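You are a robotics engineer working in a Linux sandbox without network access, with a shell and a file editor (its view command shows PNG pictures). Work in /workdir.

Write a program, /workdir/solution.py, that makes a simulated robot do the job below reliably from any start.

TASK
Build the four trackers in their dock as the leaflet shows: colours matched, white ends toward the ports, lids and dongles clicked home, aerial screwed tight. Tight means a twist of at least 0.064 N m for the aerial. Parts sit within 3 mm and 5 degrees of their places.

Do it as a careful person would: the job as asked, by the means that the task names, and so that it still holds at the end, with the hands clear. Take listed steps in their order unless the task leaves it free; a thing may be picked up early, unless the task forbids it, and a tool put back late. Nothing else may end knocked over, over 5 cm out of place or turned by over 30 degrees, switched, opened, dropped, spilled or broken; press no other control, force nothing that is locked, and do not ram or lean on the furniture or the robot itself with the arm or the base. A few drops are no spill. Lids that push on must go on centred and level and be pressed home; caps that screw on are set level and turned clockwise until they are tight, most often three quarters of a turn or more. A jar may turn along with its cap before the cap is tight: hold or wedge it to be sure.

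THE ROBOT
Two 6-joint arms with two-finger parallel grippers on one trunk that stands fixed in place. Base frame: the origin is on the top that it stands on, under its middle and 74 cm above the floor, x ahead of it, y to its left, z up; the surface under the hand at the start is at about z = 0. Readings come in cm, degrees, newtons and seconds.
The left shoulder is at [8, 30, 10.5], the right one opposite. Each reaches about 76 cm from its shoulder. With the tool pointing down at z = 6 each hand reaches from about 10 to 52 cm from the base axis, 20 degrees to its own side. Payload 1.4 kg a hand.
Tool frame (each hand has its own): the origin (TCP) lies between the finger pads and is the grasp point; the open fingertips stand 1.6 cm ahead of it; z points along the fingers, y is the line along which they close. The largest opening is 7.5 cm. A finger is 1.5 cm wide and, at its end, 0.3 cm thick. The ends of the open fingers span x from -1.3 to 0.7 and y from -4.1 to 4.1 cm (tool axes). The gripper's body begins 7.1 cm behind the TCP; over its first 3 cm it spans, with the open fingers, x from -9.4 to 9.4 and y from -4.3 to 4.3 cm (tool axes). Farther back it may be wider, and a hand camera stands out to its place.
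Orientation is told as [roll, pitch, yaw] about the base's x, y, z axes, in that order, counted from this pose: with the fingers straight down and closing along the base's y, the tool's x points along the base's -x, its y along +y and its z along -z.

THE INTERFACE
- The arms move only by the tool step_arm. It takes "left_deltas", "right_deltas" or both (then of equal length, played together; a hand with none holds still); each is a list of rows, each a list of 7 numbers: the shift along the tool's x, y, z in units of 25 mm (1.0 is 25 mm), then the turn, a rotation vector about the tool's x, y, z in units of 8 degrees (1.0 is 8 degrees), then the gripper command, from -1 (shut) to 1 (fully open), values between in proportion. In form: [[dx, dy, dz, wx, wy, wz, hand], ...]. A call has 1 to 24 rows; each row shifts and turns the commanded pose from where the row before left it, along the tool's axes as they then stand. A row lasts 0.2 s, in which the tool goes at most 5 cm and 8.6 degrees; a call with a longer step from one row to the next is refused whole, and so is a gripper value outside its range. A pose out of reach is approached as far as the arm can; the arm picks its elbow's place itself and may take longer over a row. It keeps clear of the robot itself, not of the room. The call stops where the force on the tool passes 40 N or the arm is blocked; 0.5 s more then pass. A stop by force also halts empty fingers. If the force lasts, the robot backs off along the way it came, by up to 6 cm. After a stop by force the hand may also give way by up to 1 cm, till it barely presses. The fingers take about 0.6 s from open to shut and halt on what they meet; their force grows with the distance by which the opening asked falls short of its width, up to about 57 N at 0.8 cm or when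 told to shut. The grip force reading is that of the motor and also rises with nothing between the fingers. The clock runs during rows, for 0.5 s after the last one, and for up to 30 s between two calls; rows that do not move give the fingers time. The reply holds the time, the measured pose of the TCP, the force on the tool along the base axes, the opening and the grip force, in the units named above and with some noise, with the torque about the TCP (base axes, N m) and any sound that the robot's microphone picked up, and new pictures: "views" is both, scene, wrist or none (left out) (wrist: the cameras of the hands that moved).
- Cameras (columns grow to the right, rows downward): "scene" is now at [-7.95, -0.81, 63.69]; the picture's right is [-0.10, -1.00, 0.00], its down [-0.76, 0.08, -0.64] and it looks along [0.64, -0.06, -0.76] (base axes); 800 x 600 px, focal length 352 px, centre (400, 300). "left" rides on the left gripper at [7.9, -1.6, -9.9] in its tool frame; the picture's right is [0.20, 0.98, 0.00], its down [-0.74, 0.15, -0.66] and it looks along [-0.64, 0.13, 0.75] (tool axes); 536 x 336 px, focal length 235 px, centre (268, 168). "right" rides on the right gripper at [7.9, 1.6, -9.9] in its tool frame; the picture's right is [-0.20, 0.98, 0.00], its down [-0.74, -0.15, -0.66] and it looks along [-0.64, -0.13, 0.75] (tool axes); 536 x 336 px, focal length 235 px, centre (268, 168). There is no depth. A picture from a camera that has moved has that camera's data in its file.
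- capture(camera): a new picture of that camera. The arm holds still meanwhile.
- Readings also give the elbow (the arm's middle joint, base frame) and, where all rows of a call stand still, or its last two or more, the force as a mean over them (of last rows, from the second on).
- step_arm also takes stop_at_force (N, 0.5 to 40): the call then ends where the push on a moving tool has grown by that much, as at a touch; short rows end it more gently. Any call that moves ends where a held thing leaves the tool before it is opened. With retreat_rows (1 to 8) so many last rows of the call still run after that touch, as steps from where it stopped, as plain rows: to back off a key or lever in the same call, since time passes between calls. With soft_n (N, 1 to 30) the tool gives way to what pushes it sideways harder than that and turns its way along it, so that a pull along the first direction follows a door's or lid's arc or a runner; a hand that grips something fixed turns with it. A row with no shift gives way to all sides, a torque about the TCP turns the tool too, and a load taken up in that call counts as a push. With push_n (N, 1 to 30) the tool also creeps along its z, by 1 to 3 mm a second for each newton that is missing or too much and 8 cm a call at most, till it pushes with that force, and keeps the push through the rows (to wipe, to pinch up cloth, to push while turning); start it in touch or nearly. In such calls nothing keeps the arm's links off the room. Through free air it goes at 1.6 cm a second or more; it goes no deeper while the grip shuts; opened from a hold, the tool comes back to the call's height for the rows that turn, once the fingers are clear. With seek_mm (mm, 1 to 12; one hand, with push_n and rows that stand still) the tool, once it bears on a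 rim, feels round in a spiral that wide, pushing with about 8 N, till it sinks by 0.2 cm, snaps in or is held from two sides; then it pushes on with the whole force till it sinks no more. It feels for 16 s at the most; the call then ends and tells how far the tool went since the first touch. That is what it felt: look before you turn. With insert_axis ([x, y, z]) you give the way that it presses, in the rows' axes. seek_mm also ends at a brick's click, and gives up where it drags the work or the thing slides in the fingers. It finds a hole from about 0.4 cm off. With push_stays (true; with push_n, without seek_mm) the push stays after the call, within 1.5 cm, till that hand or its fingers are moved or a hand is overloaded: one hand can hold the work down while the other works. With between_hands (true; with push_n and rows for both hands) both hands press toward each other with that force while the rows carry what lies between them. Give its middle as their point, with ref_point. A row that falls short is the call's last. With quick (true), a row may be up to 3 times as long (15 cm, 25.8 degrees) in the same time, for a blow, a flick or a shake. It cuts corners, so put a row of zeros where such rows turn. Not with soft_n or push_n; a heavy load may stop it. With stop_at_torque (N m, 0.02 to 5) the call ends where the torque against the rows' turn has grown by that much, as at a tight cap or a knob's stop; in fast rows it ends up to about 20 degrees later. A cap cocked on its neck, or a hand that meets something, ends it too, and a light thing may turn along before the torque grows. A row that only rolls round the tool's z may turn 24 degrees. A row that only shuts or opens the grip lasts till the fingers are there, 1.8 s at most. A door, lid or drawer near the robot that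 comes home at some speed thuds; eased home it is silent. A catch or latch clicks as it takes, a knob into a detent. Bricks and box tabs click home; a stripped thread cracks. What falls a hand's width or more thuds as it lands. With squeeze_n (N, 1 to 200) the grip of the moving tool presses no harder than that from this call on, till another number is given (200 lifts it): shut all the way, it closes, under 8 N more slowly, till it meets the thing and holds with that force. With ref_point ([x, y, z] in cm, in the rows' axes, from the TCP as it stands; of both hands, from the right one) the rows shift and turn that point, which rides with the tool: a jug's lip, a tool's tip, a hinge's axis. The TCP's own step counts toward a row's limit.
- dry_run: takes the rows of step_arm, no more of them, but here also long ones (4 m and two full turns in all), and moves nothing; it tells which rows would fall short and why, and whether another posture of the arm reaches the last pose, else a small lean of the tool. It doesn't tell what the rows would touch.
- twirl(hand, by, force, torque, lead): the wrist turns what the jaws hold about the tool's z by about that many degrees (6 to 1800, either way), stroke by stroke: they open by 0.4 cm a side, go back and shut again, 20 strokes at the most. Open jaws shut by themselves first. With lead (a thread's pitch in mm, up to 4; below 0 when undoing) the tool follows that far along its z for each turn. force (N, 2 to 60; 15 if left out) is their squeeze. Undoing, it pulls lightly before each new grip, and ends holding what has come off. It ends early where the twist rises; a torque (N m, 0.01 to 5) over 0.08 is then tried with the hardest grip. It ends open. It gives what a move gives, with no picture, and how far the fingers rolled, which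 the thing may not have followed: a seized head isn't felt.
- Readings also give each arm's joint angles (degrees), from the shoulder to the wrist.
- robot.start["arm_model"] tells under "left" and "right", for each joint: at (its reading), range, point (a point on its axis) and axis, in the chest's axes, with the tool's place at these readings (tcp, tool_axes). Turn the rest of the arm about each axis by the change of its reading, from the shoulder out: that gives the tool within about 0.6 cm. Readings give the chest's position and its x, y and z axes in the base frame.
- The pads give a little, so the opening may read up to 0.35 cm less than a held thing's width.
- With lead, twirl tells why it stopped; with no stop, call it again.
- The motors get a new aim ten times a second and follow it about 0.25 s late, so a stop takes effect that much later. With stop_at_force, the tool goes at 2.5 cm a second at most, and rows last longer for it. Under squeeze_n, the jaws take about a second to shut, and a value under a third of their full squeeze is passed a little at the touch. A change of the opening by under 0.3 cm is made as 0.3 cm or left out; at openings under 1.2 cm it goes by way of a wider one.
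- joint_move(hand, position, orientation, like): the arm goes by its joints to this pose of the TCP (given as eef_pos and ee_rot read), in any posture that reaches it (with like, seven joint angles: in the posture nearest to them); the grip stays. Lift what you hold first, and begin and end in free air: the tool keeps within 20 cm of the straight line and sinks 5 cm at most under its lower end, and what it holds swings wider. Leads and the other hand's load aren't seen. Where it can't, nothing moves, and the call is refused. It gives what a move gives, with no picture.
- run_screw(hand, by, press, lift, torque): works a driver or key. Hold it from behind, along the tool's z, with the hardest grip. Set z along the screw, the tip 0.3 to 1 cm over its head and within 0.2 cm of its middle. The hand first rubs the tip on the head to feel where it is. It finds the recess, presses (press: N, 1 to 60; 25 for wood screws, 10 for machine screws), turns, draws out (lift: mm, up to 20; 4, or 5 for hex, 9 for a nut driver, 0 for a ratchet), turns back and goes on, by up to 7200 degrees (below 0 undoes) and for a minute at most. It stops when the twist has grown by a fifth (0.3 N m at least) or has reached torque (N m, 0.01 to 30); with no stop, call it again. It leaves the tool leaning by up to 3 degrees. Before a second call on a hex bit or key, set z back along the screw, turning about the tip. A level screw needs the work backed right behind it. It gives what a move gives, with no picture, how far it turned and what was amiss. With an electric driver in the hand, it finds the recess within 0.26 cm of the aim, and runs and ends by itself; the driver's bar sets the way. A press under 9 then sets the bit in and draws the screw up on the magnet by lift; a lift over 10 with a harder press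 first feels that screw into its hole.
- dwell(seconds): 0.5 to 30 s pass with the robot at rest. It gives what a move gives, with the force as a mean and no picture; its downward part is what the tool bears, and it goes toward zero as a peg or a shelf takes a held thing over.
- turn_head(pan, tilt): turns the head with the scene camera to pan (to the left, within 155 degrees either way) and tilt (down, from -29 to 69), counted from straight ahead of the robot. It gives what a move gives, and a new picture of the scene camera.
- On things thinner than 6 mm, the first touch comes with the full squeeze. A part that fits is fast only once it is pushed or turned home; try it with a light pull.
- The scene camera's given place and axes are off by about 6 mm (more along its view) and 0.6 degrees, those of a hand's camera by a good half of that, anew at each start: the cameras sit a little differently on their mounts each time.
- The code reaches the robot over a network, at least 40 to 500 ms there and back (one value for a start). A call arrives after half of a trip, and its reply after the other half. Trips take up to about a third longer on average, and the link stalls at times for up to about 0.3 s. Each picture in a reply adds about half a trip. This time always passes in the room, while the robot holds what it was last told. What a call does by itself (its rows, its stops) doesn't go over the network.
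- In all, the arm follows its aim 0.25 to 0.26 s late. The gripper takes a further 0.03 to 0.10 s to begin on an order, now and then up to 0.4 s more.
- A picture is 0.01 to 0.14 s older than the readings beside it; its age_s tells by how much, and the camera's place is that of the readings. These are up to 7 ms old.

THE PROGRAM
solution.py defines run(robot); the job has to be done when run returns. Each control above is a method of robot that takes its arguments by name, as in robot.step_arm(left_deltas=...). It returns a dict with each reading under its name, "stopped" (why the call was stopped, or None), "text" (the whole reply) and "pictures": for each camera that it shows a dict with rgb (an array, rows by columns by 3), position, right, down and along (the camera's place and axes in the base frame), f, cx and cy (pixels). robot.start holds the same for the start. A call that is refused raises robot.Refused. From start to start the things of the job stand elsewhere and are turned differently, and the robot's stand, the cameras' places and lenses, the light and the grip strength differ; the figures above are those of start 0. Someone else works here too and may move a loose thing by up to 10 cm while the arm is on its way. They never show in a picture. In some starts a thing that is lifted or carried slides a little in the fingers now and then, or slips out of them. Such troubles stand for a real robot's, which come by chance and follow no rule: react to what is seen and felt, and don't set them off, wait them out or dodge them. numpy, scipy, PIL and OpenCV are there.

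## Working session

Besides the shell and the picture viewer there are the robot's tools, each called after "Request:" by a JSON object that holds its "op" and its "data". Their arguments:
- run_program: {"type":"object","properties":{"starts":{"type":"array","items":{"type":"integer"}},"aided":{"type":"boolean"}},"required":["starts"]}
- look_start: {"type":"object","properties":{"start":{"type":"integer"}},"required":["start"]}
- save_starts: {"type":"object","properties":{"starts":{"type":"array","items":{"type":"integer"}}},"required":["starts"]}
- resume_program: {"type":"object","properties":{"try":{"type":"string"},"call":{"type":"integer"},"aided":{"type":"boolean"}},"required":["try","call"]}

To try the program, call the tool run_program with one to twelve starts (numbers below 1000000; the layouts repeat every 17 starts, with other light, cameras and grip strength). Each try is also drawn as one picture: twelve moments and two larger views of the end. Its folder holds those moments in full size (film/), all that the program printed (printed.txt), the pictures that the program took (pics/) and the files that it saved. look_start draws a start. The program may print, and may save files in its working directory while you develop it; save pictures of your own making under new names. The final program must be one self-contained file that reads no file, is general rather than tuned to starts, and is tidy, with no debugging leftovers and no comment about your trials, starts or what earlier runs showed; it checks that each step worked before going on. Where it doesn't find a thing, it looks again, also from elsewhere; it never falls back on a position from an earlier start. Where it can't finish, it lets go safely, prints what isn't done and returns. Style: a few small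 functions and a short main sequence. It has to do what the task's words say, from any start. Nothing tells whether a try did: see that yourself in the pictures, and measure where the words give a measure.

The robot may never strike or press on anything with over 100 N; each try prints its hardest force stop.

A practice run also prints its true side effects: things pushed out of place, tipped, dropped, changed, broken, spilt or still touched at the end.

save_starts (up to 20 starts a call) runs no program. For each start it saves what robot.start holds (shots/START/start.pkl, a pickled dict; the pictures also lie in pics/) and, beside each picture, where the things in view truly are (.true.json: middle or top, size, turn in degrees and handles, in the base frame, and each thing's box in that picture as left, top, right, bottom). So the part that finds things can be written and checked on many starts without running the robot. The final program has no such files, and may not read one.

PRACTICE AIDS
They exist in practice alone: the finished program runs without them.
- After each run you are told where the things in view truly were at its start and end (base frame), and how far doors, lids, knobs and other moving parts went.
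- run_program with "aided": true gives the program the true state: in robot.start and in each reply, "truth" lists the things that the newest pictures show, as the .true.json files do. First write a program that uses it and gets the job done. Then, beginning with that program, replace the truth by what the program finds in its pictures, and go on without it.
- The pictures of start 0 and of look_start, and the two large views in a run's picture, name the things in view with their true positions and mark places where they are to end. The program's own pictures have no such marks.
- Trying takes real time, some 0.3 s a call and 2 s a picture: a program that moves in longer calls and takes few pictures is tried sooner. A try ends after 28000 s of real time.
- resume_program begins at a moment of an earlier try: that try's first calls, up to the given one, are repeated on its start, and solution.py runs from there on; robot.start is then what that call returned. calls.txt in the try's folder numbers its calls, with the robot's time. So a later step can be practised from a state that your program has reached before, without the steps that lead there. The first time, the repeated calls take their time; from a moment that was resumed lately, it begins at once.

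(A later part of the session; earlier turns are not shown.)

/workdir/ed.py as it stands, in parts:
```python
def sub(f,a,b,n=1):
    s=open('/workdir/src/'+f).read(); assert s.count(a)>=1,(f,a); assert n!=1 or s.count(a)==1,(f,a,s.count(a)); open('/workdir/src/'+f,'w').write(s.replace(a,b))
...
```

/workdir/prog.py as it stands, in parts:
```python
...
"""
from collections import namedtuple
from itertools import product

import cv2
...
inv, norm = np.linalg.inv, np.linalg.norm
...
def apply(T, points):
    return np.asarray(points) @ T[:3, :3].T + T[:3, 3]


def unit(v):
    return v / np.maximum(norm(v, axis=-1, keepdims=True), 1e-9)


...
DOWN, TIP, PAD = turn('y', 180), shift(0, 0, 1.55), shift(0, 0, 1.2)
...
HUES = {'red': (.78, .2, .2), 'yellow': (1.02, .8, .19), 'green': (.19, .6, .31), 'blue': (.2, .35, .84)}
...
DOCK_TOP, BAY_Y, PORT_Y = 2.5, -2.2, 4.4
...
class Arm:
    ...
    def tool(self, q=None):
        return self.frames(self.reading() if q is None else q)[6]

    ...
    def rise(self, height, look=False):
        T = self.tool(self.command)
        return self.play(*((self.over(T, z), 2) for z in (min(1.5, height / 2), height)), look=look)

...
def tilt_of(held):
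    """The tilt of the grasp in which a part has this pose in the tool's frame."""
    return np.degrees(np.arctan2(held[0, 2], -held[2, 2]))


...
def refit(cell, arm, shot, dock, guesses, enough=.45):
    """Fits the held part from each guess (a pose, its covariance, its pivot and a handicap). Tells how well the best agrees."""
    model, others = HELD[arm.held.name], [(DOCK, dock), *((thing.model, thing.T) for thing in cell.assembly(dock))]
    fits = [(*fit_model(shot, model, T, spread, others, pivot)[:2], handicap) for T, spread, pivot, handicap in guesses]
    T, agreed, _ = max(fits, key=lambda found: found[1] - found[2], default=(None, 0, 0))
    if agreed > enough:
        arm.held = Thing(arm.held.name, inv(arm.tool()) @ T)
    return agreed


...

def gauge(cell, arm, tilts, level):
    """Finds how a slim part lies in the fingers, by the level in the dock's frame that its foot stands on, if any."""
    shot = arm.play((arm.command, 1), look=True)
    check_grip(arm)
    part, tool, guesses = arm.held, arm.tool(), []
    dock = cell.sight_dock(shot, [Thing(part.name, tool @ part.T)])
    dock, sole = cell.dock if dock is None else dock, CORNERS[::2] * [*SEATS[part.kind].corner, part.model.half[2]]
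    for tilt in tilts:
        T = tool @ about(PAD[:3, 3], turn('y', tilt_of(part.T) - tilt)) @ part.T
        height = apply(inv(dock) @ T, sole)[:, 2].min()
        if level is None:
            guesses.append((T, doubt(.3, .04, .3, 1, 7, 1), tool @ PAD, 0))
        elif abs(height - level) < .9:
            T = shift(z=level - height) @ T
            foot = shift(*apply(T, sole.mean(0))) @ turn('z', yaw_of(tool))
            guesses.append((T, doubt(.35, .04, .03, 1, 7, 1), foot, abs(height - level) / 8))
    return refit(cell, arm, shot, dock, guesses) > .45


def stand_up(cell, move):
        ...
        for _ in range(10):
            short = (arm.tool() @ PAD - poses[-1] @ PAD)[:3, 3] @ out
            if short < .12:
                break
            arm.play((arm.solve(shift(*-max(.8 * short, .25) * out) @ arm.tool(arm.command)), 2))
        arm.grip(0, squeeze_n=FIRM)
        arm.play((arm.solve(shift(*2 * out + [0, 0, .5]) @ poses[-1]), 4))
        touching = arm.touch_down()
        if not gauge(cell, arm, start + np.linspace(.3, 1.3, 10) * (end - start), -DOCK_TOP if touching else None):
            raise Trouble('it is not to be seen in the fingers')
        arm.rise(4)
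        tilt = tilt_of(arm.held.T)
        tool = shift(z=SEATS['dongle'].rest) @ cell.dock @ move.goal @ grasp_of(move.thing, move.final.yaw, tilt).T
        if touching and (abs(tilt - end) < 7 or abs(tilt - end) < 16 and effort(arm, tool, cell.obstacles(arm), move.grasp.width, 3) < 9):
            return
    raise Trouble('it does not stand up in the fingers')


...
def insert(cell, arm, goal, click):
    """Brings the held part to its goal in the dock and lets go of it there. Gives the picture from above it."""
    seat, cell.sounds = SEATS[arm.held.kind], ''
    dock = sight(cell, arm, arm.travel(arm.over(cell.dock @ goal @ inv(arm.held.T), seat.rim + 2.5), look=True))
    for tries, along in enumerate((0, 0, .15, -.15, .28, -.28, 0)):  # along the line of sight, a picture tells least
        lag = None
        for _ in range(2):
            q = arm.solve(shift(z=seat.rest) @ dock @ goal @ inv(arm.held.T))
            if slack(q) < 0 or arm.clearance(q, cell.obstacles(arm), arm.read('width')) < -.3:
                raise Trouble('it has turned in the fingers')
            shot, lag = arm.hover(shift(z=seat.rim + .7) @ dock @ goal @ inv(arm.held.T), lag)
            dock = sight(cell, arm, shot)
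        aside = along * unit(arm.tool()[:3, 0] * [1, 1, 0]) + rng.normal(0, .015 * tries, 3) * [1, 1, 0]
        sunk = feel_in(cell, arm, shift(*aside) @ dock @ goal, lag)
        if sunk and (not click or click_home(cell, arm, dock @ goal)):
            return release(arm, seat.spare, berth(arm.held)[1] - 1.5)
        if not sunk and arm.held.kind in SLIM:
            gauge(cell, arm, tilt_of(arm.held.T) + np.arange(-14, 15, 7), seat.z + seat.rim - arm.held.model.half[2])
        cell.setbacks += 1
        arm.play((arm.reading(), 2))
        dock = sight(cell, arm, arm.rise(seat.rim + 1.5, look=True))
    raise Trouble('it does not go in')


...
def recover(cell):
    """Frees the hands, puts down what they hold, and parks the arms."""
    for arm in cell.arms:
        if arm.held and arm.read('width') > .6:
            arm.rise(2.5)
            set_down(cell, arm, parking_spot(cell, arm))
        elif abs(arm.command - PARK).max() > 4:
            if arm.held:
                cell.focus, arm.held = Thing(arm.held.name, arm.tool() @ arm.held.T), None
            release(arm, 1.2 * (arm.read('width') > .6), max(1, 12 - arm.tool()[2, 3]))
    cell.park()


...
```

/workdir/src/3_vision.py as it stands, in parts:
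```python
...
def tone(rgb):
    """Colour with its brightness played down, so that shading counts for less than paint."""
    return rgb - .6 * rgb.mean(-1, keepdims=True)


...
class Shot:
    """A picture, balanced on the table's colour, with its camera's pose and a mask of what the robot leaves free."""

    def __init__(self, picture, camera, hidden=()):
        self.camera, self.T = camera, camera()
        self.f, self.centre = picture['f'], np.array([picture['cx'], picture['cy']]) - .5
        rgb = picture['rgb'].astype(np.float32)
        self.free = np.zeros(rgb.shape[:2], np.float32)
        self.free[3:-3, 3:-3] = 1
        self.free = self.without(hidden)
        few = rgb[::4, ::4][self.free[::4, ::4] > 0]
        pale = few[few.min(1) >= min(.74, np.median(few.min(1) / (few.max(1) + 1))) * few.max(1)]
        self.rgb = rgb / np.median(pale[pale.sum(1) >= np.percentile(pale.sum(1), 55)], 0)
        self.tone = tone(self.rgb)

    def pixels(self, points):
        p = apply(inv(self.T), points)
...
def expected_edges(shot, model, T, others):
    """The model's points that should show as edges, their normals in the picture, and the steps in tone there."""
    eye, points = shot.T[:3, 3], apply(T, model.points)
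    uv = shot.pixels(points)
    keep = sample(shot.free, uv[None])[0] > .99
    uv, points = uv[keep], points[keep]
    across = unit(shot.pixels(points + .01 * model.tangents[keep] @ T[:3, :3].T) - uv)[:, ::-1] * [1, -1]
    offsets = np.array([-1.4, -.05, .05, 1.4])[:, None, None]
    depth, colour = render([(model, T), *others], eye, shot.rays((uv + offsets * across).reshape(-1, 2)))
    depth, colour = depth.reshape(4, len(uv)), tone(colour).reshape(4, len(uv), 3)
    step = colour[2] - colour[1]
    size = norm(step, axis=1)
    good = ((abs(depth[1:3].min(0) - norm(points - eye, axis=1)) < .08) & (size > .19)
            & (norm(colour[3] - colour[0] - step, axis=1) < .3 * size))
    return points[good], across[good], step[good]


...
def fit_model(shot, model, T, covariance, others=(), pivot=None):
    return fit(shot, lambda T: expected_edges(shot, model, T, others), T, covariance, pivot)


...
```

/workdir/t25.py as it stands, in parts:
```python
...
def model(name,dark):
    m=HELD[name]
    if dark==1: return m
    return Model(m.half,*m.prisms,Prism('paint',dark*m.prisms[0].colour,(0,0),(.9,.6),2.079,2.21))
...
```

```bash
cd /workdir; cat src/6_plan.py
```

```text
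# ---------------------------------------------------------------- Choosing an arm, a grasp and a way

Grasp = namedtuple('Grasp', 'T width yaw tilt')  # T: the tool's pose in the thing's frame
# `goal` is a pose in the dock's frame or, with `aside`, one on the table; `final` is what the grasp has become by then.
Move = namedtuple('Move', 'cost arm thing grasp final goal aside', defaults=[False])
TILTS = (0, -8, 8, -16, 16, -24, 24, -31, 31, -38, 38)
SLANTS = [-40, -14, -.4, 0], [40, 14, .4, .3]  # the bounds of skew, lean, slide and lift
NEVER = 1e3


def grasp_of(thing, yaw, tilt):
    """The fingers close along the thing's y at yaw 0; with a tilt above 0 the hand leans away from its camera."""
    half = thing.model.half
    height = SEATS[thing.kind].grip - half[2] + .55 * abs(np.sin(np.radians(tilt))) * (thing.kind != 'dongle')
    return Grasp(shift(z=height) @ turn('z', yaw) @ DOWN @ turn('y', tilt) @ inv(TIP), 2 * half[int(yaw % 180 == 0)], yaw, tilt)


def upright_grasps(thing):
    return [grasp_of(thing, yaw, tilt) for yaw in range(0, 360, 45 if thing.kind == 'aerial' else 90) for tilt in TILTS]


def lying_grasps(thing):
    """Grasps of a lying dongle by its rear, from which its plug can be swung down."""
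    grasps = [grasp_of(thing, yaw, s * tilt) for yaw in range(0, 360, 90) for s in (1, -1) for tilt in (57, 66, 78, 90)]
    deeper = shift(*[0, 0, .3] - .15 * thing.T[2, :3])
    return [grasp._replace(T=deeper @ grasp.T) for grasp in grasps if (thing.T @ grasp.T)[2, 2] < -.75]


def side_grasps(thing, tilts):
    """Grasps by the middle of a thing, or by the aerial's sleeve, whichever face it lies on."""
    foot, grasps = shift(z=-1.5 * (thing.kind == 'aerial')) @ inv(thing.levelled()), []
    half = abs(foot[:3, :3].T) @ thing.model.half
    for yaw, tilt in product(range(0, 360, 90), tilts):
        tips = foot @ shift(z=max(.35 + .55 * abs(np.sin(np.radians(tilt))), half[2] - .2)) @ turn('z', yaw)
        grasps.append(Grasp(tips @ DOWN @ turn('y', tilt) @ inv(TIP), 2 * half[int(yaw % 180 == 0)], yaw, tilt))
    return [grasp for grasp in grasps if grasp.width < 6.4]


def toward_ends(thing, grasp):
    """A grasp moved to either end of a thing."""
    along = np.cross(thing.T[2, :3], grasp.T[:3, 1])
    reach = max(0, abs(along) @ thing.model.half - (1.3 if thing.kind == 'dongle' else .8)) * (thing.kind != 'aerial')
    return [grasp._replace(T=shift(*s * reach * along) @ grasp.T) for s in (1, -1)]


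def slanted(thing, grasp, skew, lean, slide, lift):
    """A grasp turned about the vertical, leant along the way that it closes, and shifted; the fingers square the thing again."""
    tool, (a, b) = thing.T @ grasp.T, np.radians([abs(skew), abs(lean)])
    tips = shift(*apply(tool, TIP[:3, 3])) @ turn('z', np.degrees(np.arctan2(-tool[0, 1], tool[1, 1])))
    across = 2 * abs(inv(thing.T) @ tips @ turn('z', skew))[:3, 1] @ thing.model.half
    width = min(across, (grasp.width + (2.3 + 2 * abs(slide)) * np.sin(a)) / np.cos(a)) + np.sin(b)
    slant = tips @ turn('z', skew) @ shift(slide, 0, lift + np.sin(b) * width / 2) @ turn('x', lean) @ inv(tips)
    return grasp._replace(T=inv(thing.T) @ slant @ tool, width=width)


def effort(arm, tool, blocks, opening, high):
    """What it costs to come down to a tool pose from a height: more with tilt, near limits and near obstacles."""
    postures = [arm.over(tool, z) for z in (0, .7, high / 2, high)]
    room = min(map(slack, postures))
    if room < 2.5:
        return 2 * NEVER - room
    if (gap := arm.clearance(postures[0], blocks, opening)) < -.05:
        return NEVER - 200 * gap
    gap = min(arm.clearance(q, blocks, opening) for q in postures[1:])
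    own = min(arm.self_clearance(q, opening) for q in postures)
    stretched = max(0, 22 + BEND - postures[0][2]) / 2.5
    tight = stretched + max(0, 14 - room) ** 2 / 30 + 12 * max(0, .6 - gap) + 10 * max(0, 1.3 - own) ** 2
    return NEVER * (gap < .1 or own < -.7) + (np.arccos(-tool[2, 2].clip(-1, 1)) / .25) ** 2 + tight


def berth(thing):
    """How much wider than a thing the fingers open to take it, and from how far above they come."""
    return (3.2, 7.5) if thing.kind == 'aerial' else (1.2, 5)


def pick_effort(arm, thing, grasp, blocks, wider=0.):
    spare, high = berth(thing)
    sunk = max(0, abs(thing.T[2, :3]) @ thing.model.half - thing.T[2, 3])  # then the table seems that much too low as well
    tool = shift(z=sunk) @ thing.T @ grasp.T
    sight = np.linspace(apply(tool, TIP[:3, 3]) + [0, 0, .5], apply(tool, arm.mount[:3, 3]) + [0, 0, 1.6], 15)[1:]
    return effort(arm, tool, blocks, grasp.width + spare + wider, high) + 6 * (distances(sight, blocks).min() < .2)


def endings(cell, thing, place):
    """The moves that would bring a thing to a place in the dock, if it could be picked up so."""
    seat, moves = SEATS[thing.kind], []
    for arm in cell.arms:
        blocks = cell.obstacles(arm, but=thing)
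        for grasp in upright_grasps(thing):
            tool = shift(z=seat.rest) @ cell.dock @ place @ grasp.T
            cost = effort(arm, tool, blocks, grasp.width + seat.spare, seat.rim - seat.rest + 2.5) + cell.whim()
            pressed = arm.solve(tool, [0, 0, -max(seat.push, 4)], apply(tool, TIP[:3, 3]))
            if cost < NEVER and slack(pressed) > 0 and arm.self_clearance(pressed, grasp.width) > .4:
                for angle in seat.turns:
                    final = grasp_of(thing, grasp.yaw + angle, grasp.tilt)
                    moves.append(Move(cost, arm, thing, final, final, place @ turn('z', -angle)))
    moves.sort(key=lambda move: move.cost)
    if thing.kind == 'dongle' and thing.T[2, 2] < .7:
        return [move._replace(grasp=grasp, cost=move.cost + (abs(grasp.tilt) - 57) / 5) for move in moves
                for grasp in lying_grasps(thing) if grasp.yaw == move.final.yaw % 360]
    return moves


def tilt_of(held):
    """The tilt of the grasp in which a part has this pose in the tool's frame."""
    return np.degrees(np.arctan2(held[0, 2], -held[2, 2]))


def swing(wall, held, end, lean, thickness):
    """Tool poses that swing a dongle down against a wall: its lean goes to 0, and its tilt in the fingers to `end`."""
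    start, poses = tilt_of(held), []
    way, (sideways, _, length) = np.sign(start - end), apply(turn('y', start) @ inv(PAD) @ held, [0, 0, -2.2])
    for k in np.linspace(0, 1, 6):
        sin, cos = np.sin(np.radians(lean * (1 - k))), np.cos(np.radians(lean * (1 - k)))
        out = max(length * sin + .21 * cos, (length - 1.1) * sin + thickness * cos) - (way * sideways + .15 * k) * cos
        tilt = start + k * (end - start) - way * lean * (1 - k)
        poses.append(wall @ shift(0, out, .7 + length * cos) @ turn('z', -90 * way) @ DOWN @ turn('y', tilt) @ inv(PAD))
    return poses


def wall_of(dock, angle):
    """The foot of the middle of one of the dock's sides; y points out."""
    return dock @ turn('z', angle) @ shift(0, DOCK.half[int(angle % 180 == 0)], -DOCK_TOP)


def plan_swing(cell, move, held):
    """The best place along the dock's sides to stand a held dongle up: the wall's pose and the tool's."""
    walls = [wall_of(cell.dock, angle) @ shift(x) for angle in range(0, 360, 90)
             for x in (np.arange(-12, 13, 3) if angle % 180 == 0 else (-4, 0, 4))]
    blocks, thickness, options = cell.obstacles(move.arm, but=move.thing), 1.48 - move.grasp.width / 2, []
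    for wall, lean in product(walls, np.minimum([60, 45, 72], abs(tilt_of(held) - move.final.tilt) + np.array([0, -12, 12]))):
        poses = swing(wall, held, move.final.tilt, max(lean, 5), thickness)
        room = min(slack(move.arm.solve(T)) for T in (poses[0], poses[-1]))
        if room > 4 and distances(apply(wall, [[0, 1.8, 1], [0, 3.6, 1]]), blocks).min() > 1.6:
            options.append((max(0, 20 - room) + max(0, lean - 60) + 60 * (1 + poses[0][2, 2]) + cell.whim(), wall, poses))
    for _, wall, poses in sorted(options, key=lambda option: option[0]):
        ends = shift(*1.5 * wall[:3, 1]) @ poses[0], poses[0], poses[3], poses[-1], wall @ shift(0, 2, -1) @ inv(wall) @ poses[-1]
        if all(effort(move.arm, T, blocks, move.grasp.width + .8, 3.5) < 12 for T in ends):
            return wall, poses


def cheapest(cell, thing, ends, but):
    """The best of these endings for which a thing can be picked up where it is."""
    blocks, picks, moves = {arm: cell.obstacles(arm, but) for arm in cell.arms}, {}, []
    for move in ends:
        if move.cost < min((m.cost + 4 for m in moves), default=NEVER):
            key = move.arm, move.grasp.yaw % 360, move.grasp.tilt
            if key not in picks:
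                picks[key] = pick_effort(move.arm, thing, move.grasp, blocks[move.arm])
            moves.append(move._replace(cost=move.cost + picks[key]))
    for move in sorted(moves, key=lambda move: move.cost)[:12]:
        if move.cost < NEVER and (move.grasp.tilt == move.final.tilt or plan_swing(cell, move, inv(move.grasp.T))):
            return move


def free_spots(cell, thing):
    """Places and headings in the middle of the table where a thing could be set down, the likelier ones first."""
    spots = grid(np.arange(12, 50, 2.5), np.arange(-36, 37, 3), [1])
    room = distances(spots, cell.obstacles(cell.arms[0], but=thing)).min(0) - norm(sorted(thing.model.half)[1:])
    spots = spots[(room > 1) & (apply(inv(cell.leaflet), spots)[:, 1] < -5)]
    options = [(norm(spot - [28, 0, 0]) + rng.uniform(0, 25), *spot[:2], yaw) for spot in spots for yaw in range(0, 360, 30)]
    return [shift(x, y) @ turn('z', yaw) for _, x, y, yaw in sorted(options)]


def lifts(cell, thing):
    """Picks that only lift a thing to put it down elsewhere. Where no square grasp is easy, the best ones are slanted at random."""
    blocks = {arm: cell.obstacles(arm, but=thing) for arm in cell.arms}

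    def pick(arm, square, slant, extra):
        grasp = slanted(thing, square, *slant)
        cost = extra + abs(slant) @ [.25, .7, 3, 8] + pick_effort(arm, thing, grasp, blocks[arm]) + NEVER * (grasp.width > 6.4)
        return Move(cost + cell.whim(), arm, thing, grasp, square, thing.levelled(), aside=True), slant, extra

    squares = upright_grasps(thing) if thing.T[2, 2] > .7 else side_grasps(thing, TILTS)
    tried = [pick(arm, square, np.zeros(4), 0) for arm, square in product(cell.arms, squares)]
    if min(move.cost for move, *_ in tried) > 8:
        tried += [pick(move.arm, end, slant, 5) for move, slant, _ in tried for end in toward_ends(thing, move.final)]
    for good_enough in range(8, 24, 2):
        if min(move.cost for move, *_ in tried) > good_enough:
            tried += [pick(move.arm, move.final, np.clip(rng.normal(slant, [15, 5, .3, .1]), *SLANTS), extra)
                      for move, slant, extra in sorted(tried, key=lambda entry: entry[0].cost)[:60] for _ in range(5)]
    return [move for move, *_ in tried if move.cost < NEVER]


def flips(cell, thing, but):
    """Picks that turn a thing a quarter nearer to upright: the hand leans one way to take it, the other way to put it down."""
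    blocks, level, moves = {arm: cell.obstacles(arm, but) for arm in cell.arms}, thing.levelled(), []
    for arm, grasp in product(cell.arms, side_grasps(thing, (40, 45, 50))):
        rest = Thing(thing.name, turn('y', -90 * np.sign(grasp.tilt)) @ turn('z', -grasp.yaw) @ level).levelled()
        if rest[2, 2] > level[2, 2] + .5 and abs(rest[2, 1]) < .5:
            cost = pick_effort(arm, thing, grasp, blocks[arm]) + cell.whim()
            moves += [Move(cost, arm, thing, grasp, grasp, rest, aside=True)] * bool(cost < NEVER)
    return moves


def set_aside(cell, thing, picks, onward, good_enough):
    """Joins one of these picks with a place on the table, from where `onward` gives the cost of going on."""
    blocks, moves = {arm: cell.obstacles(arm, but=thing) for arm in cell.arms}, []
    picks = sorted(picks, key=lambda pick: pick.cost)[:8]
    for spot in free_spots(cell, thing)[:300 if picks else 0]:
        cost, i = min((pick.cost + pick_effort(pick.arm, Thing(thing.name, spot @ pick.goal), pick.final, blocks[pick.arm]), i)
                      for i, pick in enumerate(picks))
        if cost < NEVER and (cost := cost + onward(Thing(thing.name, spot @ picks[i].goal))) < NEVER:
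            moves.append(picks[i]._replace(cost=cost, goal=spot @ picks[i].goal))
            if len(moves) == 12 or cost < picks[0].cost + good_enough:
                break
    return min(moves, key=lambda move: move.cost, default=None)


def rescue(cell, thing):
    """A move that lays a fallen thing on the table, turned further toward upright where that can be done."""
    onward = lambda there: min((move.cost for move in flips(cell, there, thing)), default=NEVER) if there.upset() else 0
    return (set_aside(cell, thing, flips(cell, thing, thing) if thing.upset() else [], onward, 15)
            or set_aside(cell, thing, lifts(cell, thing), onward, 15))


def spare_port_endings(cell, thing, place):
    """Moves that stand a dongle in another free port, where it can be taken by its other faces."""
    for port in (place_of('dongle', colour) for colour in BAYS):
        there = Thing(thing.name, cell.dock @ port)
        if norm(port - place) > 1 and all(norm(t.T[:3, 3] - port[:3, 3]) > 1 for t in cell.fitted):
            if cheapest(cell, there, endings(cell, there, place), thing):
                yield from endings(cell, thing, port)


def awkwardness(cell, jobs):
    """What it would cost to fill these places in the dock, leaving the picking aside."""
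    return sum(min([40] + [move.cost for move in endings(cell, Thing(name, cell.dock @ place), place)]) for name, place in jobs)


def plan_slide(cell, jobs):
    """The best way to push the dock a little along, if that eases these jobs: an arm, its pose, the direction and how far."""
    home, options = cell.dock, [(awkwardness(cell, jobs) - 3, None)]
    for angle, length in product(range(0, 360, 90), (2, 3.5)):
        wall, front = wall_of(home, angle), wall_of(home, angle + 180)
        way, breadth = front[:3, 1], DOCK.half[int(angle % 180 != 0)]
        swept = apply(front, grid(np.linspace(-breadth, breadth, 30), [length / 2, length], [1]))
        if distances(swept, cell.obstacles(cell.arms[0])).min() > .5:
            pushes = [(arm, wall @ shift(0, 1.5, .9) @ turn('z', yaw) @ DOWN @ turn('y', tilt) @ inv(TIP))
                      for arm, yaw, tilt in product(cell.arms, range(0, 360, 30), (0, -16, 16))]
            costs = np.array([effort(arm, T, cell.obstacles(arm), 0, 4) for arm, T in pushes])
            cell.dock = shift(*length * way) @ home
            costs += [effort(arm, shift(*length * way) @ T, cell.obstacles(arm), 0, 4) for arm, T in pushes]
            options.append((costs.min() / 4 + length + awkwardness(cell, jobs), (*pushes[costs.argmin()], way, length)))
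            cell.dock = home
    return min(options, key=lambda option: option[0])[1]


def plan(cell, things, place):
    """The next move toward filling a place in the dock with one of these things."""
    options = []
    for thing in things:
        if thing.perched or thing.upset():
            options.append((0, rescue(cell, thing), thing, []))
            continue
        ends = endings(cell, thing, place)
        if thing.kind == 'dongle' and thing.T[2, 2] < .7 and not (ends and ends[0].cost < 8):
            ends += [move._replace(cost=move.cost + 6) for move in spare_port_endings(cell, thing, place)]
        ends.sort(key=lambda move: move.cost)
        move = cheapest(cell, thing, ends, thing)
        options.append((move.cost + 10 * (1 - thing.quality) if move else NEVER - thing.quality, move, thing, ends))
    for cost, move, thing, ends in sorted(options, key=lambda option: option[0]):
        if ends and not (move and move.cost < ends[0].cost + 10):
            onward = lambda there: getattr(cheapest(cell, there, ends, thing), 'cost', NEVER)
            aside = set_aside(cell, thing, lifts(cell, thing), onward, ends[0].cost + 2)
            move = aside if aside and not (move and move.cost < aside.cost + 4) else move
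        if move:
            return move
        cell.distrust(thing)
    raise Trouble('no arm can bring it to its place')
```

```bash
cd /workdir; cat t26.py; cat dh.py; cat dbg.py; cat ed.py mk.sh res.sh fn.sh dev_solution.py
```

```text
from t25 import *
tone0=prog.tone
def make(hue,al,be,lo,wd):
    chroma=lambda rgb:(rgb-rgb.mean(-1,keepdims=True))/(rgb.mean(-1,keepdims=True)+.05)
    h=chroma(hue)
    return lambda rgb:al*tone0(rgb)+be*np.clip((chroma(rgb)@h/(h@h)-lo)/wd,0,1)[...,None]*unit(h)
def fits2(*par):
    out=[]
    for run,n,tag,s,k,H,a,mg in G:
        m=HELD[k['name']]; oth=[(DOCK,k['dock'])]+[(MODELS[n],k['dock']@T) for n,T in k['fitted']]
        prog.tone=make(m.prisms[0].colour,*par); s.tone=np.float32(prog.tone(s.rgb))
        F=[(*fit_model(s,m,T,sp,oth,pv)[:2],h) for T,sp,pv,h in k['guesses']]; st=stray(s,m,[f[0] for f in F],oth)
        out.append([(*f,x) for f,x in zip(F,st)])
    return out
if __name__=='__main__':
  for par in sys.argv[1:]:
    p='v/fs%s.pkl'%par
    if not os.path.exists(p): pickle.dump(fits2(*eval(par)),open(p,'wb'))
    Fs=pickle.load(open(p,'rb')); print(par)
    for hand,lam in product((0,.15),(0,.5)): judge(Fs,hand,lam)
"""data set of dongles in the hand, with the true pose in the tool frame"""
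from tg import *
import glob,re
def truepose(k,held=None):
    name=k['name']; D=k['dock']; td=[t for t in k['truth'] if 'dock' in t['name']]; tr=[t for t in k['truth'] if name[0] in t['name'] and 'holder' not in t['name'] and name[1] in t['name']]
    if not td or not tr: return
    TD=shift(*td[0]['centre'][:2],2.5)@turn('z',td[0]['yaw']); c=apply(inv(k['tool'])@D@inv(TD),tr[0]['centre']); H=k['held']; out=[]
    A=np.arange(-130,130,.5); Ts=[turn('y',tilt_of(H)-a)@H for a in A]; tl=np.array([np.degrees(np.arccos((inv(D)@k['tool']@T)[2,2].clip(-1,1))) for T in Ts]); m=tl.argmin()
    for part in (slice(0,m+1),slice(m,None)):
        T=Ts[part][abs(tl[part]-tr[0]['tilt']).argmin()].copy(); T[:3,3]=c*[1,0,1]+[0,H[1,3],0]; out.append(T)
    return out
if __name__=='__main__':
    out=[]
    for d in sorted(glob.glob('runs/04[3-9]*/o.txt')+glob.glob('runs/05[0-9]*/o.txt')):
        run=d.split('/')[1]
        for l in open(d):
            m=re.search(r' (gauge|sight) \d.* im(\d+)',l)
            if not m: continue
            try: tag,s,k=load(run,int(m[2]))
            except Exception: continue
            if k['name'][0]!='dongle' or 'tool' not in k: continue
            c=truepose(k)
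            if not c: continue
            mod=HELD[k['name']]; oth=[(DOCK,k['dock'])]+[(MODELS[n],k['dock']@T) for n,T in k['fitted']]
            fits=[fit_model(s,mod,k['tool']@T,doubt(.12,.05,.12,.5,1,.5),oth,k['tool']@shift(*T[:3,3])) for T in c]
            sc=[f[1]-2*apart(f[0],k['tool']@T)[0]-.5*norm(apply(inv(T),PAD[:3,3])[:2]) *0 for f,T in zip(fits,c)]; j=int(np.argmax(sc))
            u,v=s.pixels(apply(k['tool'],[0,0,2])).astype(int); a,b=max(0,u-70),max(0,v-70)
            s.centre=s.centre-[a,b]; s.rgb,s.free,s.tone=(x[b:v+70,a:u+70].copy() for x in (s.rgb,s.free,s.tone)); del k['truth']
            out.append((run,int(m[2]),tag,s,k,inv(k['tool'])@fits[j][0],fits[j][1],sc[j]-sc[1-j]))
    pickle.dump(out,open('v/dh.pkl','wb')); print(len(out),sum(o[2]=='gauge' for o in out))
"""development wrapper: logs what prog does to o.txt, keeps checkpoints and overlays"""
import sys,os,time,pickle,traceback,builtins
os.environ['OMP_NUM_THREADS']='1'
import prog
from prog import *
np.set_printoptions(precision=2,suppress=True,linewidth=200)
OUT=open('o.txt','w',buffering=1); S={'n':0,'cell':None,'truth':[],'im':0,'depth':0,'pic':0,'t0':time.time()}
SKIP=('left_','right_','time','chest','head','left joints','right joints')
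def say(*a): builtins.print('%4d %5.0f'%(S['n'],S['cell'].reply['time'] if S['cell'] else 0)+' '*S['depth'],*a,file=OUT)
def pr(*a): say('PRINT',*a); builtins.print(S['n'],*a)
prog.print=pr
def err(A,B):
    v=vector(inv(A)@B); return 'mm %s deg %s'%(np.round(v[:3]*10,1).tolist(),np.degrees(v[3:]).round(1).tolist())
def truth(name,T):
    L=[t for t in S['truth'] if name[0] in t['name'] and 'holder' not in t['name'] and (not name[1] or name[1] in t['name'])]
    return min(L,key=lambda t:norm(np.array(t['centre'])-T[:3,3]),default=None)
def tdock():
    d=[t for t in S['truth'] if 'dock' in t['name']]
    if d: S['dock']=shift(*d[0]['centre'][:2],2.5)@turn('z',d[0]['yaw'])
    return S.get('dock')
def vs(name,T):
    t=truth(name,T)
    return 'no truth' if t is None else 'true-est %s yaw %.0f/%.0f tilt %s'%(((np.array(t['centre'])-T[:3,3])*10).round(1).tolist(),t['yaw'],yaw_of(T),t['tilt'])
def indock(name,goal):
    D=tdock()
    if D is None: return 'no truth'
    t=truth(name,D@goal)
    return 'no truth' if t is None else 'TRUE off %s yaw %.0f tilt %s'%(((apply(inv(D),t['centre'])-goal[:3,3])*10).round(1).tolist(),(t['yaw']-yaw_of(D@goal)+180)%360-180,t['tilt'])
def overlay(shot,items,tag,crop=True):
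    im=np.uint8(np.clip(shot.rgb*170*(.6+.4*shot.free[...,None]),0,255)); sc=2
    im=cv2.resize(im,None,fx=sc,fy=sc,interpolation=cv2.INTER_CUBIC)
    for k,(m,T) in enumerate(items):
        try: P=expected_edges(shot,m,T,[])[0]
        except Exception: continue
        for u,v in (shot.pixels(P)+.5)*sc-.5: cv2.circle(im,(int(round(u)),int(round(v))),1,[(255,0,255),(0,255,255)][k>0],-1)
    S['im']+=1; cv2.putText(im,'%d %s'%(S['im'],tag),(8,26),0,.9,(0,0,255),2); os.makedirs('ov',exist_ok=True)
    cv2.imwrite('ov/%03d.jpg'%S['im'],im[...,::-1],[1,80]); return 'im%d'%S['im']
def keep(tag,shot,**k):
    cam=shot.camera; shot.camera=None; os.makedirs('sh',exist_ok=True)
    d=dict(shot.__dict__); d['rgb']=np.float16(d['rgb']); d['free']=np.uint8(d['free']); del d['tone']
    pickle.dump((tag,d,k),open('sh/%03d.pkl'%(S['im']),'wb')); shot.camera=cam
def wrap(owner,name,before=None,after=None):
    f=getattr(owner,name)
    def g(*a,**k):
        x=before(*a,**k) if before else None; S['depth']+=1
        try: r=f(*a,**k)
        except Trouble as e:
            S['depth']-=1; say('!!',name,e); raise
        except Exception as e:
            S['depth']-=1; say('!! BUG',name,traceback.format_exc()[-700:] if not getattr(e,'told',0) else ''); e.told=1; raise
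        S['depth']-=1
        if after: after(r,x,*a,**k)
        return r
    setattr(owner,name,g)
def a_call(r,x,c,control,**k):
    S['n']+=1; S['cell']=c
    if r.get('truth'): S['truth']=r['truth']
    t=[l for l in r['text'].split('\n') if not l.startswith(SKIP+('stops so far',))]
    if (t and control!='turn_head' and any('picture' not in l for l in t)) or r['stopped']: say('>',control,r['stopped'],t,{h:r[h+'_force'] for h in SIDE if h+'_deltas' in k})
wrap(Cell,'call',None,a_call)
def b_sd(c,shot,others=()): return c.belief.copy(),getattr(c,'dock',None)
def a_sd(r,x,c,shot,others=()):
    if r is None: say('dock not seen',overlay(shot,[(DOCK,c.dock)],'nodock')); keep('dock',shot,dock=c.dock)
    elif VERB: say('dock resid',err(c.dock,r),'step %.2f'%norm(c.belief-x[0]))
wrap(Cell,'sight_dock',b_sd,a_sd)
def a_survey(r,x,c,*a,**k):
    D=tdock(); say('survey',len(c.loose),'dock',err(D,c.dock) if D is not None else '', ' '.join('%s%s:%.2f'%((t.name[1] or '')[:1],t.kind[:3],t.quality) for t in c.loose))
wrap(Cell,'survey',None,a_survey)
wrap(Cell,'calibrate',lambda c,a:say('calibrate',a.name),lambda r,x,c,a:say('calibrated',(c.belief*UNKNOWN)[9:].reshape(2,18)[int(a.side<0)]))
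def names(c): return ' '.join('%s%s:%.2f'%((t.name[1] or '')[:1],t.kind[:3],t.quality) for t in c.loose)
wrap(Cell,'explore',lambda c:say('explore; lacks',[n for n in STOCK if c.lacks(n,SURE)]),lambda r,x,c:say('explored',len(c.loose),names(c)))
def a_notice(r,x,c,shot,reach):
    if reach<50:
        say('notice',overlay(shot,[(t.model,t.T) for t in c.loose if norm(t.T[:3,3]-shot.T[:3,3])<reach],'notice'),'gone',[(t.name,t.T[:2,3].round()) for t in x if all(norm(t.T[:3,3]-u.T[:3,3])>2 or t.name!=u.name for u in c.loose)],'new',[(t.name,t.T[:2,3].round(),round(t.quality,2)) for t in c.loose if all(norm(t.T[:3,3]-u.T[:3,3])>2 or t.name!=u.name for u in x)])
wrap(Cell,'notice',lambda c,*a:list(c.loose),a_notice)
wrap(prog,'wander',lambda *a:time.time(),lambda r,x,*a:say('wander %.1fs'%(time.time()-x),np.round(r).tolist()))
def a_plan(m,x,c,things,place): say('plan %.1fs'%(time.time()-x),m.arm.name,m.thing.name,m.thing.T[:3,3].round(1),'q%.2f'%m.thing.quality,'yaw',m.grasp.yaw,'tilt',m.grasp.tilt,m.final.tilt,'cost %.1f'%m.cost,'ASIDE' if m.aside else '','SLANT %s'%err(m.final.T,m.grasp.T) if m.aside and apart(m.final.T,m.grasp.T)[1]>.1 else '',m.goal[:2,3],'up %s->%s'%(m.thing.T[2,:3].round(1),m.goal[2,:3].round(1)) if m.aside else '')
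wrap(prog,'plan',lambda *a:time.time(),a_plan)
def a_str(T,x,c,arm,thing,grasp): say('straddle moved',err(thing.T,T),vs(thing.name,T),'landed',err(T@grasp.T,arm.tool()))
wrap(prog,'straddle',None,a_str)
def a_rec(r,x,shot,name,T,cov,others=(),margin=0):
    who=sys._getframe(2).f_code.co_name.replace('look_closely','straddle')
    if who=='straddle':
        say(who,'q%.2f'%r.quality,err(T,r.T),overlay(shot,[(r.model,r.T)],who))
        if KEEP: keep(who,shot,name=name,T=T,cov=cov,others=[(next((n for n in MODELS if MODELS[n] is m),'dock'),X) for m,X in others],truth=S['truth'])
wrap(prog,'recognise',None,a_rec)
wrap(prog,'take',None,lambda r,x,c,m:say('took w %.2f of %.2f'%(m.arm.read('width'),m.grasp.width),m.arm.read('grip_force')))
def a_refit(r,x,c,arm,shot,D,guesses,enough=.45):
    who=sys._getframe(2).f_code.co_name; T=arm.tool()@arm.held.T; t=truth(arm.held.name,T); TD=tdock()
    rel='' if t is None or TD is None else 'true-est in dock %s tilt %s/%.0f'%(((apply(inv(TD),t['centre'])-apply(inv(D),T[:3,3]))*10).round(1).tolist(),t['tilt'],np.degrees(np.arccos(T[2,2].clip(-1,1))))
    say(who,'%.2f'%r,'LOW' if r<=.45 else '',err(x,arm.held.T),rel,overlay(shot,[(arm.held.model,T),(DOCK,D)],who),'held %s tilt %.0f'%(arm.held.T[:3,3],tilt_of(arm.held.T)) if who=='gauge' else '')
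    if KEEP: keep(who,shot,name=arm.held.name,held=x,tool=arm.tool(),dock=D,fitted=[(t.name,t.T) for t in c.fitted],guesses=guesses,truth=S['truth'])
wrap(prog,'refit',lambda c,arm,*a:arm.held.T,a_refit)
wrap(prog,'sight'); wrap(prog,'gauge'); wrap(prog,'stand_up'); wrap(prog,'approach')
wrap(Arm,'touch_down',lambda a:S['n'],lambda r,x,a:say('touch',r,S['n']-x))
wrap(prog,'feel_in',None,lambda r,x,c,arm,place,lag:say('feel_in',r,err(place,arm.tool()@arm.held.T)))
wrap(prog,'click_home',lambda c,a,p:S['n'],lambda r,x,c,arm,place:say('click',r,S['n']-x-1,err(place,arm.tool()@arm.held.T)))
def a_seated(r,x,c,shot,name,goal):
    say('INSPECT',name,'ok' if r else 'ASTRAY','agreed %.2f'%S['fit'][1],err(S['fit0'],S['fit'][0]),indock(name,goal),overlay(shot,[(MODELS[name],S['fit'][0])],'seated'))
    if KEEP: keep('seated',shot,name=name,T=S['fit0'],fitted=[(t.name,t.T) for t in c.assembly()],dock=c.dock)
wrap(prog,'seated',None,a_seated)
def a_fm(r,x,shot,m,T,*a,**k): S['fit'],S['fit0']=r,T
wrap(prog,'fit_model',None,a_fm)
def mname(m): return next((n for n in MODELS if MODELS[n] is m),'dock')
def a_sp(r,x,*a): S['sp']=r
wrap(prog,'search_pose',None,a_sp)
def a_fallen(r,x,shots,scene,name,near):
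    T=r.T if r else S['sp'][0]; ids=[]
    for s in shots:
        ids.append(overlay(s,[(MODELS[name],T)],'fallen')); keep('fallen',s,name=name,near=near,scene=[(mname(m),X) for m,X in scene],truth=S['truth'],n=S['n'])
    say('FALLEN %.1fs'%(time.time()-x),name,'merit %.2f'%S['sp'][1],'NONE' if not r else 'perched' if r.perched else 'table',T[:3,3],'up',T[2,:3],'from',(T[:2,3]-near[:2]).round(),vs(name,T),*ids)
wrap(prog,'fallen',lambda *a:time.time(),a_fallen)
SAB={'p':0,'todo':0,'rng':np.random.default_rng(1),'kinds':list(SEATS),'done':set()}
real_call=Cell.call
def sabotage(c,control,**k):
    arm=next((a for a in c.arms if a.name+'_deltas' in k and a.held),None); who={f.name for f in traceback.extract_stack()}; R=SAB['rng']
    if arm and SAB['todo'] and arm.opening==0 and who&{'travel','hover','rise'} and 'recover' not in who:
        rows=k[arm.name+'_deltas']
        if len(rows)>3 and R.random()<(.15 if 'take' in who else .6 if 'travel' in who else .4):
            SAB['todo']-=1; n=R.integers(len(rows)//3,len(rows)-1); op=min(1,(arm.read('width')+1.5)/3.75-1)
            rows=(rows[:n]+[r[:6]+[op] for r in rows[n:n+2]])[-22:]+[[0]*6+[op]]*2; real_call(c,control,**{arm.name+'_deltas':rows}); say('SABOTAGE',arm.held.name,(arm.tool()@arm.held.T)[:3,3])
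            arm.anchor(); r=real_call(c,control,**{arm.name+'_deltas':[[0]*6+[-1]]}); c.reply=dict(r,stopped='x',text='the held thing left the tool'); return c.reply
    return real_call(c,control,**k)
Cell.call=sabotage
wrap(prog,'set_down',lambda c,a,T:say('set down',T[:3,3]))
wrap(prog,'plan_slide',lambda c,j:time.time(),lambda r,x,c,j:say('SLIDE plan %.0fs'%(time.time()-x),'awk %.1f'%awkwardness(c,j[:1]),r and (r[0].name,r[1][:3,3],r[2],r[3])))
wrap(prog,'make_room',lambda c,j:(c.slid,c.dock,tdock()),lambda r,x,c,j:c.slid!=x[0] and say('SLID est',err(x[1],c.dock),'true',err(x[2],tdock()) if x[2] is not None else ''))
wrap(prog,'recover',lambda c:say('recover'))
wrap(prog,'tighten',lambda c:say('tighten'))
wrap(Arm,'land',lambda a,*k:S['n'],lambda r,x,a,T,lag=None:say('land',r,S['n']-x-1,'open %.1f'%a.opening,err(T,a.tool())))
wrap(Arm,'anchor',lambda a:say('anchor: tool off command',err(a.tool(a.command),a.tool()),'lean %.1f'%np.degrees(np.arccos(-a.tool()[2,2]))))
def state(c):
    d={k:v for k,v in c.__dict__.items() if k not in('robot','reply','arms','loose','fitted','focus','distrusted')}
    return d,[{k:v for k,v in a.__dict__.items() if k!='cell'} for a in c.arms],[[(t.name,t.T,t.quality,t.perched) for t in L] for L in(c.loose,c.fitted)],S['n']
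def b_install(c,name,place):
    say('=== install',name,place[0,3],'real %.0fs'%(time.time()-S['t0'])); os.makedirs('ck',exist_ok=True); pickle.dump(state(c),open('ck/%d.pkl'%S['n'],'wb'))
    if STOP and STOP(c,name): raise SystemExit
    key=(name,place[0,3])
    if key not in SAB['done'] and name[0] in SAB['kinds']: SAB['done'].add(key); SAB['todo']=int(SAB['rng'].random()<SAB['p'])
wrap(prog,'install',b_install)
def restore(robot,path):
    d,arms,(loose,fitted),S['n']=pickle.load(open(path,'rb')); c=Cell.__new__(Cell); c.__dict__.update(d,robot=robot,reply=robot.start,arms=[],loose=[Thing(*t[:3]) for t in loose],fitted=[Thing(*t[:3]) for t in fitted],focus=None,distrusted=[],visited=[],slid=d.get('slid',False))
    for t,u in zip(c.loose,loose): t.perched=len(u)>3 and u[3]
    for a in arms:
        x=Arm.__new__(Arm); x.__dict__.update(a,cell=c,balls=hand_balls(a['name'])); c.arms.append(x)
    S['cell']=c; return c
VERB,KEEP,STOP=False,False,None
def main(robot,resume=None,first=None):
    try:
        if resume:
            c=restore(robot,resume); prog.get_ready=lambda cell:None; C=prog.Cell
            class Fake(C):
                def __new__(k,r): return c
            prog.Cell=Fake; inst=prog.install; done={tuple(t.T[:3,3].round(1)) for t in c.fitted}
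            prog.install=lambda cell,name,place: None if tuple(place[:3,3].round(1)) in done else inst(cell,name,place)
            room=prog.make_room; prog.make_room=lambda cell,jobs: None if tuple(jobs[0][1][:3,3].round(1)) in done else room(cell,jobs)
            if done: prog.tighten=lambda cell:None
            if first: first(c)
        prog.run(robot)
    except SystemExit: pass
    except Exception: pr(traceback.format_exc()[-900:])
    say('END real %.0fs'%(time.time()-S['t0'])); builtins.print('calls',S['n'],'fitted',len(S['cell'].fitted),'real %.0fs'%(time.time()-S['t0']))
def sub(f,a,b,n=1):
    s=open('/workdir/src/'+f).read(); assert s.count(a)>=1,(f,a); assert n!=1 or s.count(a)==1,(f,a,s.count(a)); open('/workdir/src/'+f,'w').write(s.replace(a,b))
def between(f,a,b,new):
    s=open('/workdir/src/'+f).read(); i=s.index(a); j=s.index(b,i) if b else len(s); open('/workdir/src/'+f,'w').write(s[:i]+new+s[j:])
G,TH,V,A,C,P,W='1_geometry.py','2_things.py','3_vision.py','4_arm.py','5_cell.py','6_plan.py','7_work.py'
#!/bin/bash
cd /workdir && cat src/[1-9]_*.py > prog.py
#!/bin/bash
# res.sh run call [stop-condition]
cat > /workdir/solution.py <<EOT
import sys
sys.path.insert(0, '/workdir')
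import dbg
dbg.VERB, dbg.KEEP = True, True
dbg.STOP=lambda c,n: ${3:-False}
def run(robot):
    dbg.main(robot,'/workdir/runs/$1/ck/$2.pkl')
EOT
f () 
{ 
    awk -v a=$2 -v b=$3 '$1>=a && $1<=b' runs/$1/o.txt | grep -v "dock resid" | sed 's/  */ /g; s/np.float64//g; s/array//g' | cut -c1-${4:-210}
}
import sys
sys.path.insert(0, '/workdir')
import dbg
dbg.VERB, dbg.KEEP = True, True
def run(robot):
    dbg.main(robot)
```

```bash
cd /workdir; rm -rf src_057; cp -r src src_057; cat > e.py <<'EOF'
from ed import *
sub(G,'from collections import namedtuple\n','from collections import namedtuple\nfrom copy import copy\n')
sub(V,'''        self.tone = tone(self.rgb)

''','''        self.tone = self.toned(self.rgb)

    def keyed(self, hue):
        """The same picture, toned so that the outline of one hue stands out over shadows."""
        chroma = lambda rgb: (rgb - rgb.mean(-1, keepdims=True)) / (rgb.mean(-1, keepdims=True) + .05)
        key, shot = chroma(np.array(hue)), copy(self)
        shot.toned = lambda rgb: .4 * tone(rgb) + np.clip(chroma(rgb) @ key / (key @ key) - .1, 0, .5)[..., None] * unit(key)
        shot.tone = np.float32(shot.toned(self.rgb))
        return shot

''')
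sub(V,'''a mask of what the robot leaves free."""

''','''a mask of what the robot leaves free."""

    toned = staticmethod(tone)

''')
sub(V,'tone(colour).reshape(4, len(uv), 3)','shot.toned(colour).reshape(4, len(uv), 3)')
sub(W,'''    fits = [(*fit_model(shot, model, T, spread''','''    if arm.held.kind == 'dongle':
        shot = shot.keyed(HUES[arm.held.name[1]])
    fits = [(*fit_model(shot, model, T, spread''')
sub(W,'''def gauge(cell, arm, tilts, level):
    """Finds how a slim part lies in the fingers, by the level in the dock's frame that its foot stands on, if any."""''',
'''def gauge(cell, arm, tilts, likeliest, level):
    """Finds how a slim part is tilted in the fingers, by the level in the dock's frame that its foot stands on, if any."""''')
sub(W,'''        height = apply(inv(dock) @ T, sole)[:, 2].min()
''','''        height, handicap = apply(inv(dock) @ T, sole)[:, 2].min(), .15 * ((tilt - likeliest) / 25) ** 2
''')
sub(W,'tool @ PAD, 0))','tool @ PAD, handicap))')
sub(W,'foot, abs(height - level) / 8))','foot, handicap + abs(height - level) / 8))')
sub(W,'(end - start), -DOCK_TOP if touching','(end - start), end, -DOCK_TOP if touching')
sub(W,'''            gauge(cell, arm, tilt_of(arm.held.T) + np.arange(-14, 15, 7), seat.z + seat.rim - arm.held.model.half[2])''',
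'''            tilt = tilt_of(arm.held.T)
            gauge(cell, arm, tilt + np.arange(-14, 15, 7), tilt, seat.z + seat.rim - arm.held.model.half[2])''')
sub(W,'arm.rise(2.5)\n            set_down','arm.rise(max(2.5, 12 - arm.tool()[2, 3]))\n            set_down')
EOF
python3 e.py && ./mk.sh; . ./fn.sh; f 057_start242 20 75; sed -n 1,60p t25.py
```

```text
 23 91 calibrated [ 0.38 0.28 -0.04 -0.01 -0.01 0. 0.25 0.03 0.46 0.87 1.48 -3.32 -0. -0.01 -0.05 -0. -0. -0. ]
 29 108 survey 18 dock mm [0.2, -1.4, 0.0] deg [0.0, 0.0, 0.4] bat:0.87 bat:0.85 bat:0.93 bat:0.91 lid:0.89 gdon:0.88 lid:0.84 lid:0.82 rdon:0.82 lid:0.81 bshe:0.81 aer:0.81 bdon:0.80 rshe:0.80 gshe:0.75 yshe:0
 29 108 === install ('aerial', None) 0.0 real 69s
 29 108 plan 1.3s right ('aerial', None) [ 39.6 -64.9 4.8] q0.81 yaw 180 tilt 8 8 cost 1.0 [0. 4.4] 
 30 119 notice im1 gone [] new []
 31 122 straddle q0.84 mm [-0.6, -0.6, 0.2] deg [0.1, -0.0, -0.0] im2
 32 124 land True 0 open 5.9 mm [-0.0, 0.5, 0.9] deg [-0.3, 0.1, -0.1]
 32 124 straddle moved mm [-0.6, -0.6, 0.2] deg [0.1, -0.0, -0.0] no truth landed mm [-0.0, 0.5, 0.9] deg [-0.3, 0.1, -0.1]
 34 127 took w 1.47 of 1.52 42.0
 35 133 sight 0.83 mm [-0.9, 0.0, 0.5] deg [0.2, -0.0, 0.0] im3 
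 36 135 sight 0.73 mm [-0.3, 0.2, 0.1] deg [0.0, -0.4, -0.0] im4 
 37 138 sight 0.75 mm [-0.1, 0.1, 0.0] deg [0.0, -0.1, -0.0] im5 
 38 142 feel_in True mm [-1.6, 2.3, 3.7] deg [0.8, 0.3, 0.1]
 41 146 INSPECT ('aerial', None) ASTRAY agreed 0.17 mm [-0.6, 0.1, 0.2] deg [0.1, 0.8, 0.0] no truth im6
 41 146 !! install it does not sit right
 41 146 PRINT Trying again: it does not sit right.
 41 146 recover
 49 172 FALLEN 6.6s ('aerial', None) merit 0.41 perched [ 34.54 -14.79 6.83] up [ 0.19 -0.24 0.95] from [-1. 1.] no truth im7 im8 im9
 56 199 survey 18 dock mm [0.1, -1.2, 0.0] deg [0.0, 0.0, 0.3] bat:0.89 bat:0.87 bat:0.95 bat:0.92 lid:0.88 gdon:0.88 bshe:0.84 rdon:0.83 bdon:0.83 lid:0.83 lid:0.83 lid:0.81 rshe:0.79 gshe:0.77 yshe:0.72 aer:0
 56 199 === install ('aerial', None) 0.0 real 123s
 56 199 plan 0.3s left ('aerial', None) [ 34.5 -14.8 6.8] q0.70 yaw 180 tilt -8 -8 cost 1.7 ASIDE [27. 6.] up [ 0.2 -0.2 1. ]->[0. 0. 1.]
 57 211 notice im10 gone [] new []
 58 214 straddle q0.81 mm [0.5, -0.1, 1.6] deg [-0.5, -0.7, 0.0] im11
 60 218 land True 1 open 5.9 mm [0.1, 0.0, 0.7] deg [0.5, 0.1, 0.1]
 60 218 straddle moved mm [0.5, -0.1, 1.6] deg [-0.5, -0.7, 0.0] no truth landed mm [0.1, 0.0, 0.7] deg [0.5, 0.1, 0.1]
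 62 221 took w 1.50 of 1.52 43.2
 62 221 set down [27. 6. 4.25]
 68 235 plan 0.4s right ('aerial', None) [27. 6. 4.2] q1.00 yaw 180 tilt 0 0 cost 0.8 [0. 4.4] 
 70 243 notice im12 gone [] new []
 71 246 straddle q0.78 mm [-0.1, 1.6, 0.6] deg [-0.0, -0.0, -0.2] im13
 73 249 land True 1 open 5.9 mm [-0.3, -0.3, -0.4] deg [-0.1, -0.0, -0.0]
 73 249 straddle moved mm [-0.1, 1.6, 0.6] deg [-0.0, -0.0, -0.2] true-est [0.5, -0.0, -0.4] yaw 22/-150 tilt 0 landed mm [-0.3, -0.3, -0.4] deg [-0.1, -0.0, -0.0]
 75 252 took w 1.47 of 1.52 46.1
from tg import *
import os
D=pickle.load(open('v/dh.pkl','rb'))
G=[d for d in D if d[2]=='gauge' and len(d[4]['guesses'])>1 and len(d[4]['guesses'][0])==4]
def model(name,dark):
    m=HELD[name]
    if dark==1: return m
    return Model(m.half,*m.prisms,Prism('paint',dark*m.prisms[0].colour,(0,0),(.9,.6),2.079,2.21))
def stray(shot,model,poses,others):
    corners=np.vstack([shot.pixels(apply(T,CORNERS*model.half)) for T in poses])
    uv=grid(*np.linspace(corners.min(0)-8,corners.max(0)+8,70).T); uv=uv[sample(shot.free,uv[None])[0]>.99]
    chroma=lambda rgb:(rgb-rgb.mean(-1,keepdims=True))/(rgb.mean(-1,keepdims=True)+.05)
    hue=chroma(model.prisms[0].colour); share=lambda rgb:np.clip((chroma(rgb)@hue/(hue@hue)-.1)/.3,0,1)
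    seen=share(sample(shot.rgb,uv[None])[0]); area=np.prod((corners.max(0)-corners.min(0)+16)/69)
    return np.array([abs(share(render([(model,T),*others],shot.T[:3,3],shot.rays(uv))[1])-seen).sum()*area for T in poses])
W=lambda X:np.degrees(np.arccos(X[2,2].clip(-1,1)))
def fits(dark):
    out=[]
    for run,n,tag,s,k,H,a,mg in G:
        m=model(k['name'],dark); oth=[(DOCK,k['dock'])]+[(MODELS[n],k['dock']@T) for n,T in k['fitted']]
        F=[(*fit_model(s,m,T,sp,oth,pv)[:2],h) for T,sp,pv,h in k['guesses']]; st=stray(s,m,[f[0] for f in F],oth)
        out.append([(*f,x) for f,x in zip(F,st)])
    return out
def judge(Fs,hand,lam):
    R=[]
    for i,((run,n,tag,s,k,H,a,mg),F) in enumerate(zip(G,Fs)):
        T,ag,_,_=max(F,key=lambda f:f[1]-f[2]-hand*(W(f[0])/25)**2-lam*f[3]/100); E=inv(k['tool'])@T
        R.append((i,W(T)-W(k['tool']@H),10*norm(E[:3,3]-H[:3,3]),ag,len(F)>5))
    R=np.array(R); ok=R[:,3]>.45; e=abs(R[:,1])*ok
    print(hand,lam,'tilt>4: %d >8: %d >15: %d'%((e>4).sum(),(e>8).sum(),(e>15).sum()),'med %.1f'%np.median(e),'centre>1.5: %d >3: %d med %.1f'%((R[ok,2]>1.5).sum(),(R[ok,2]>3).sum(),np.median(R[:,2])),'low',(~ok).sum(),'worst',R[np.argsort(-e)[:10],0].astype(int),flush=True)
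if __name__=='__main__':
  for dark in map(float,sys.argv[1:]):
    p='v/fs%.2f.pkl'%dark
    if not os.path.exists(p): pickle.dump(fits(dark),open(p,'wb'))
    Fs=pickle.load(open(p,'rb')); print('dark',dark)
    for hand,lam in product((0,.15,.3),(0,.2,.5)): judge(Fs,hand,lam)
```

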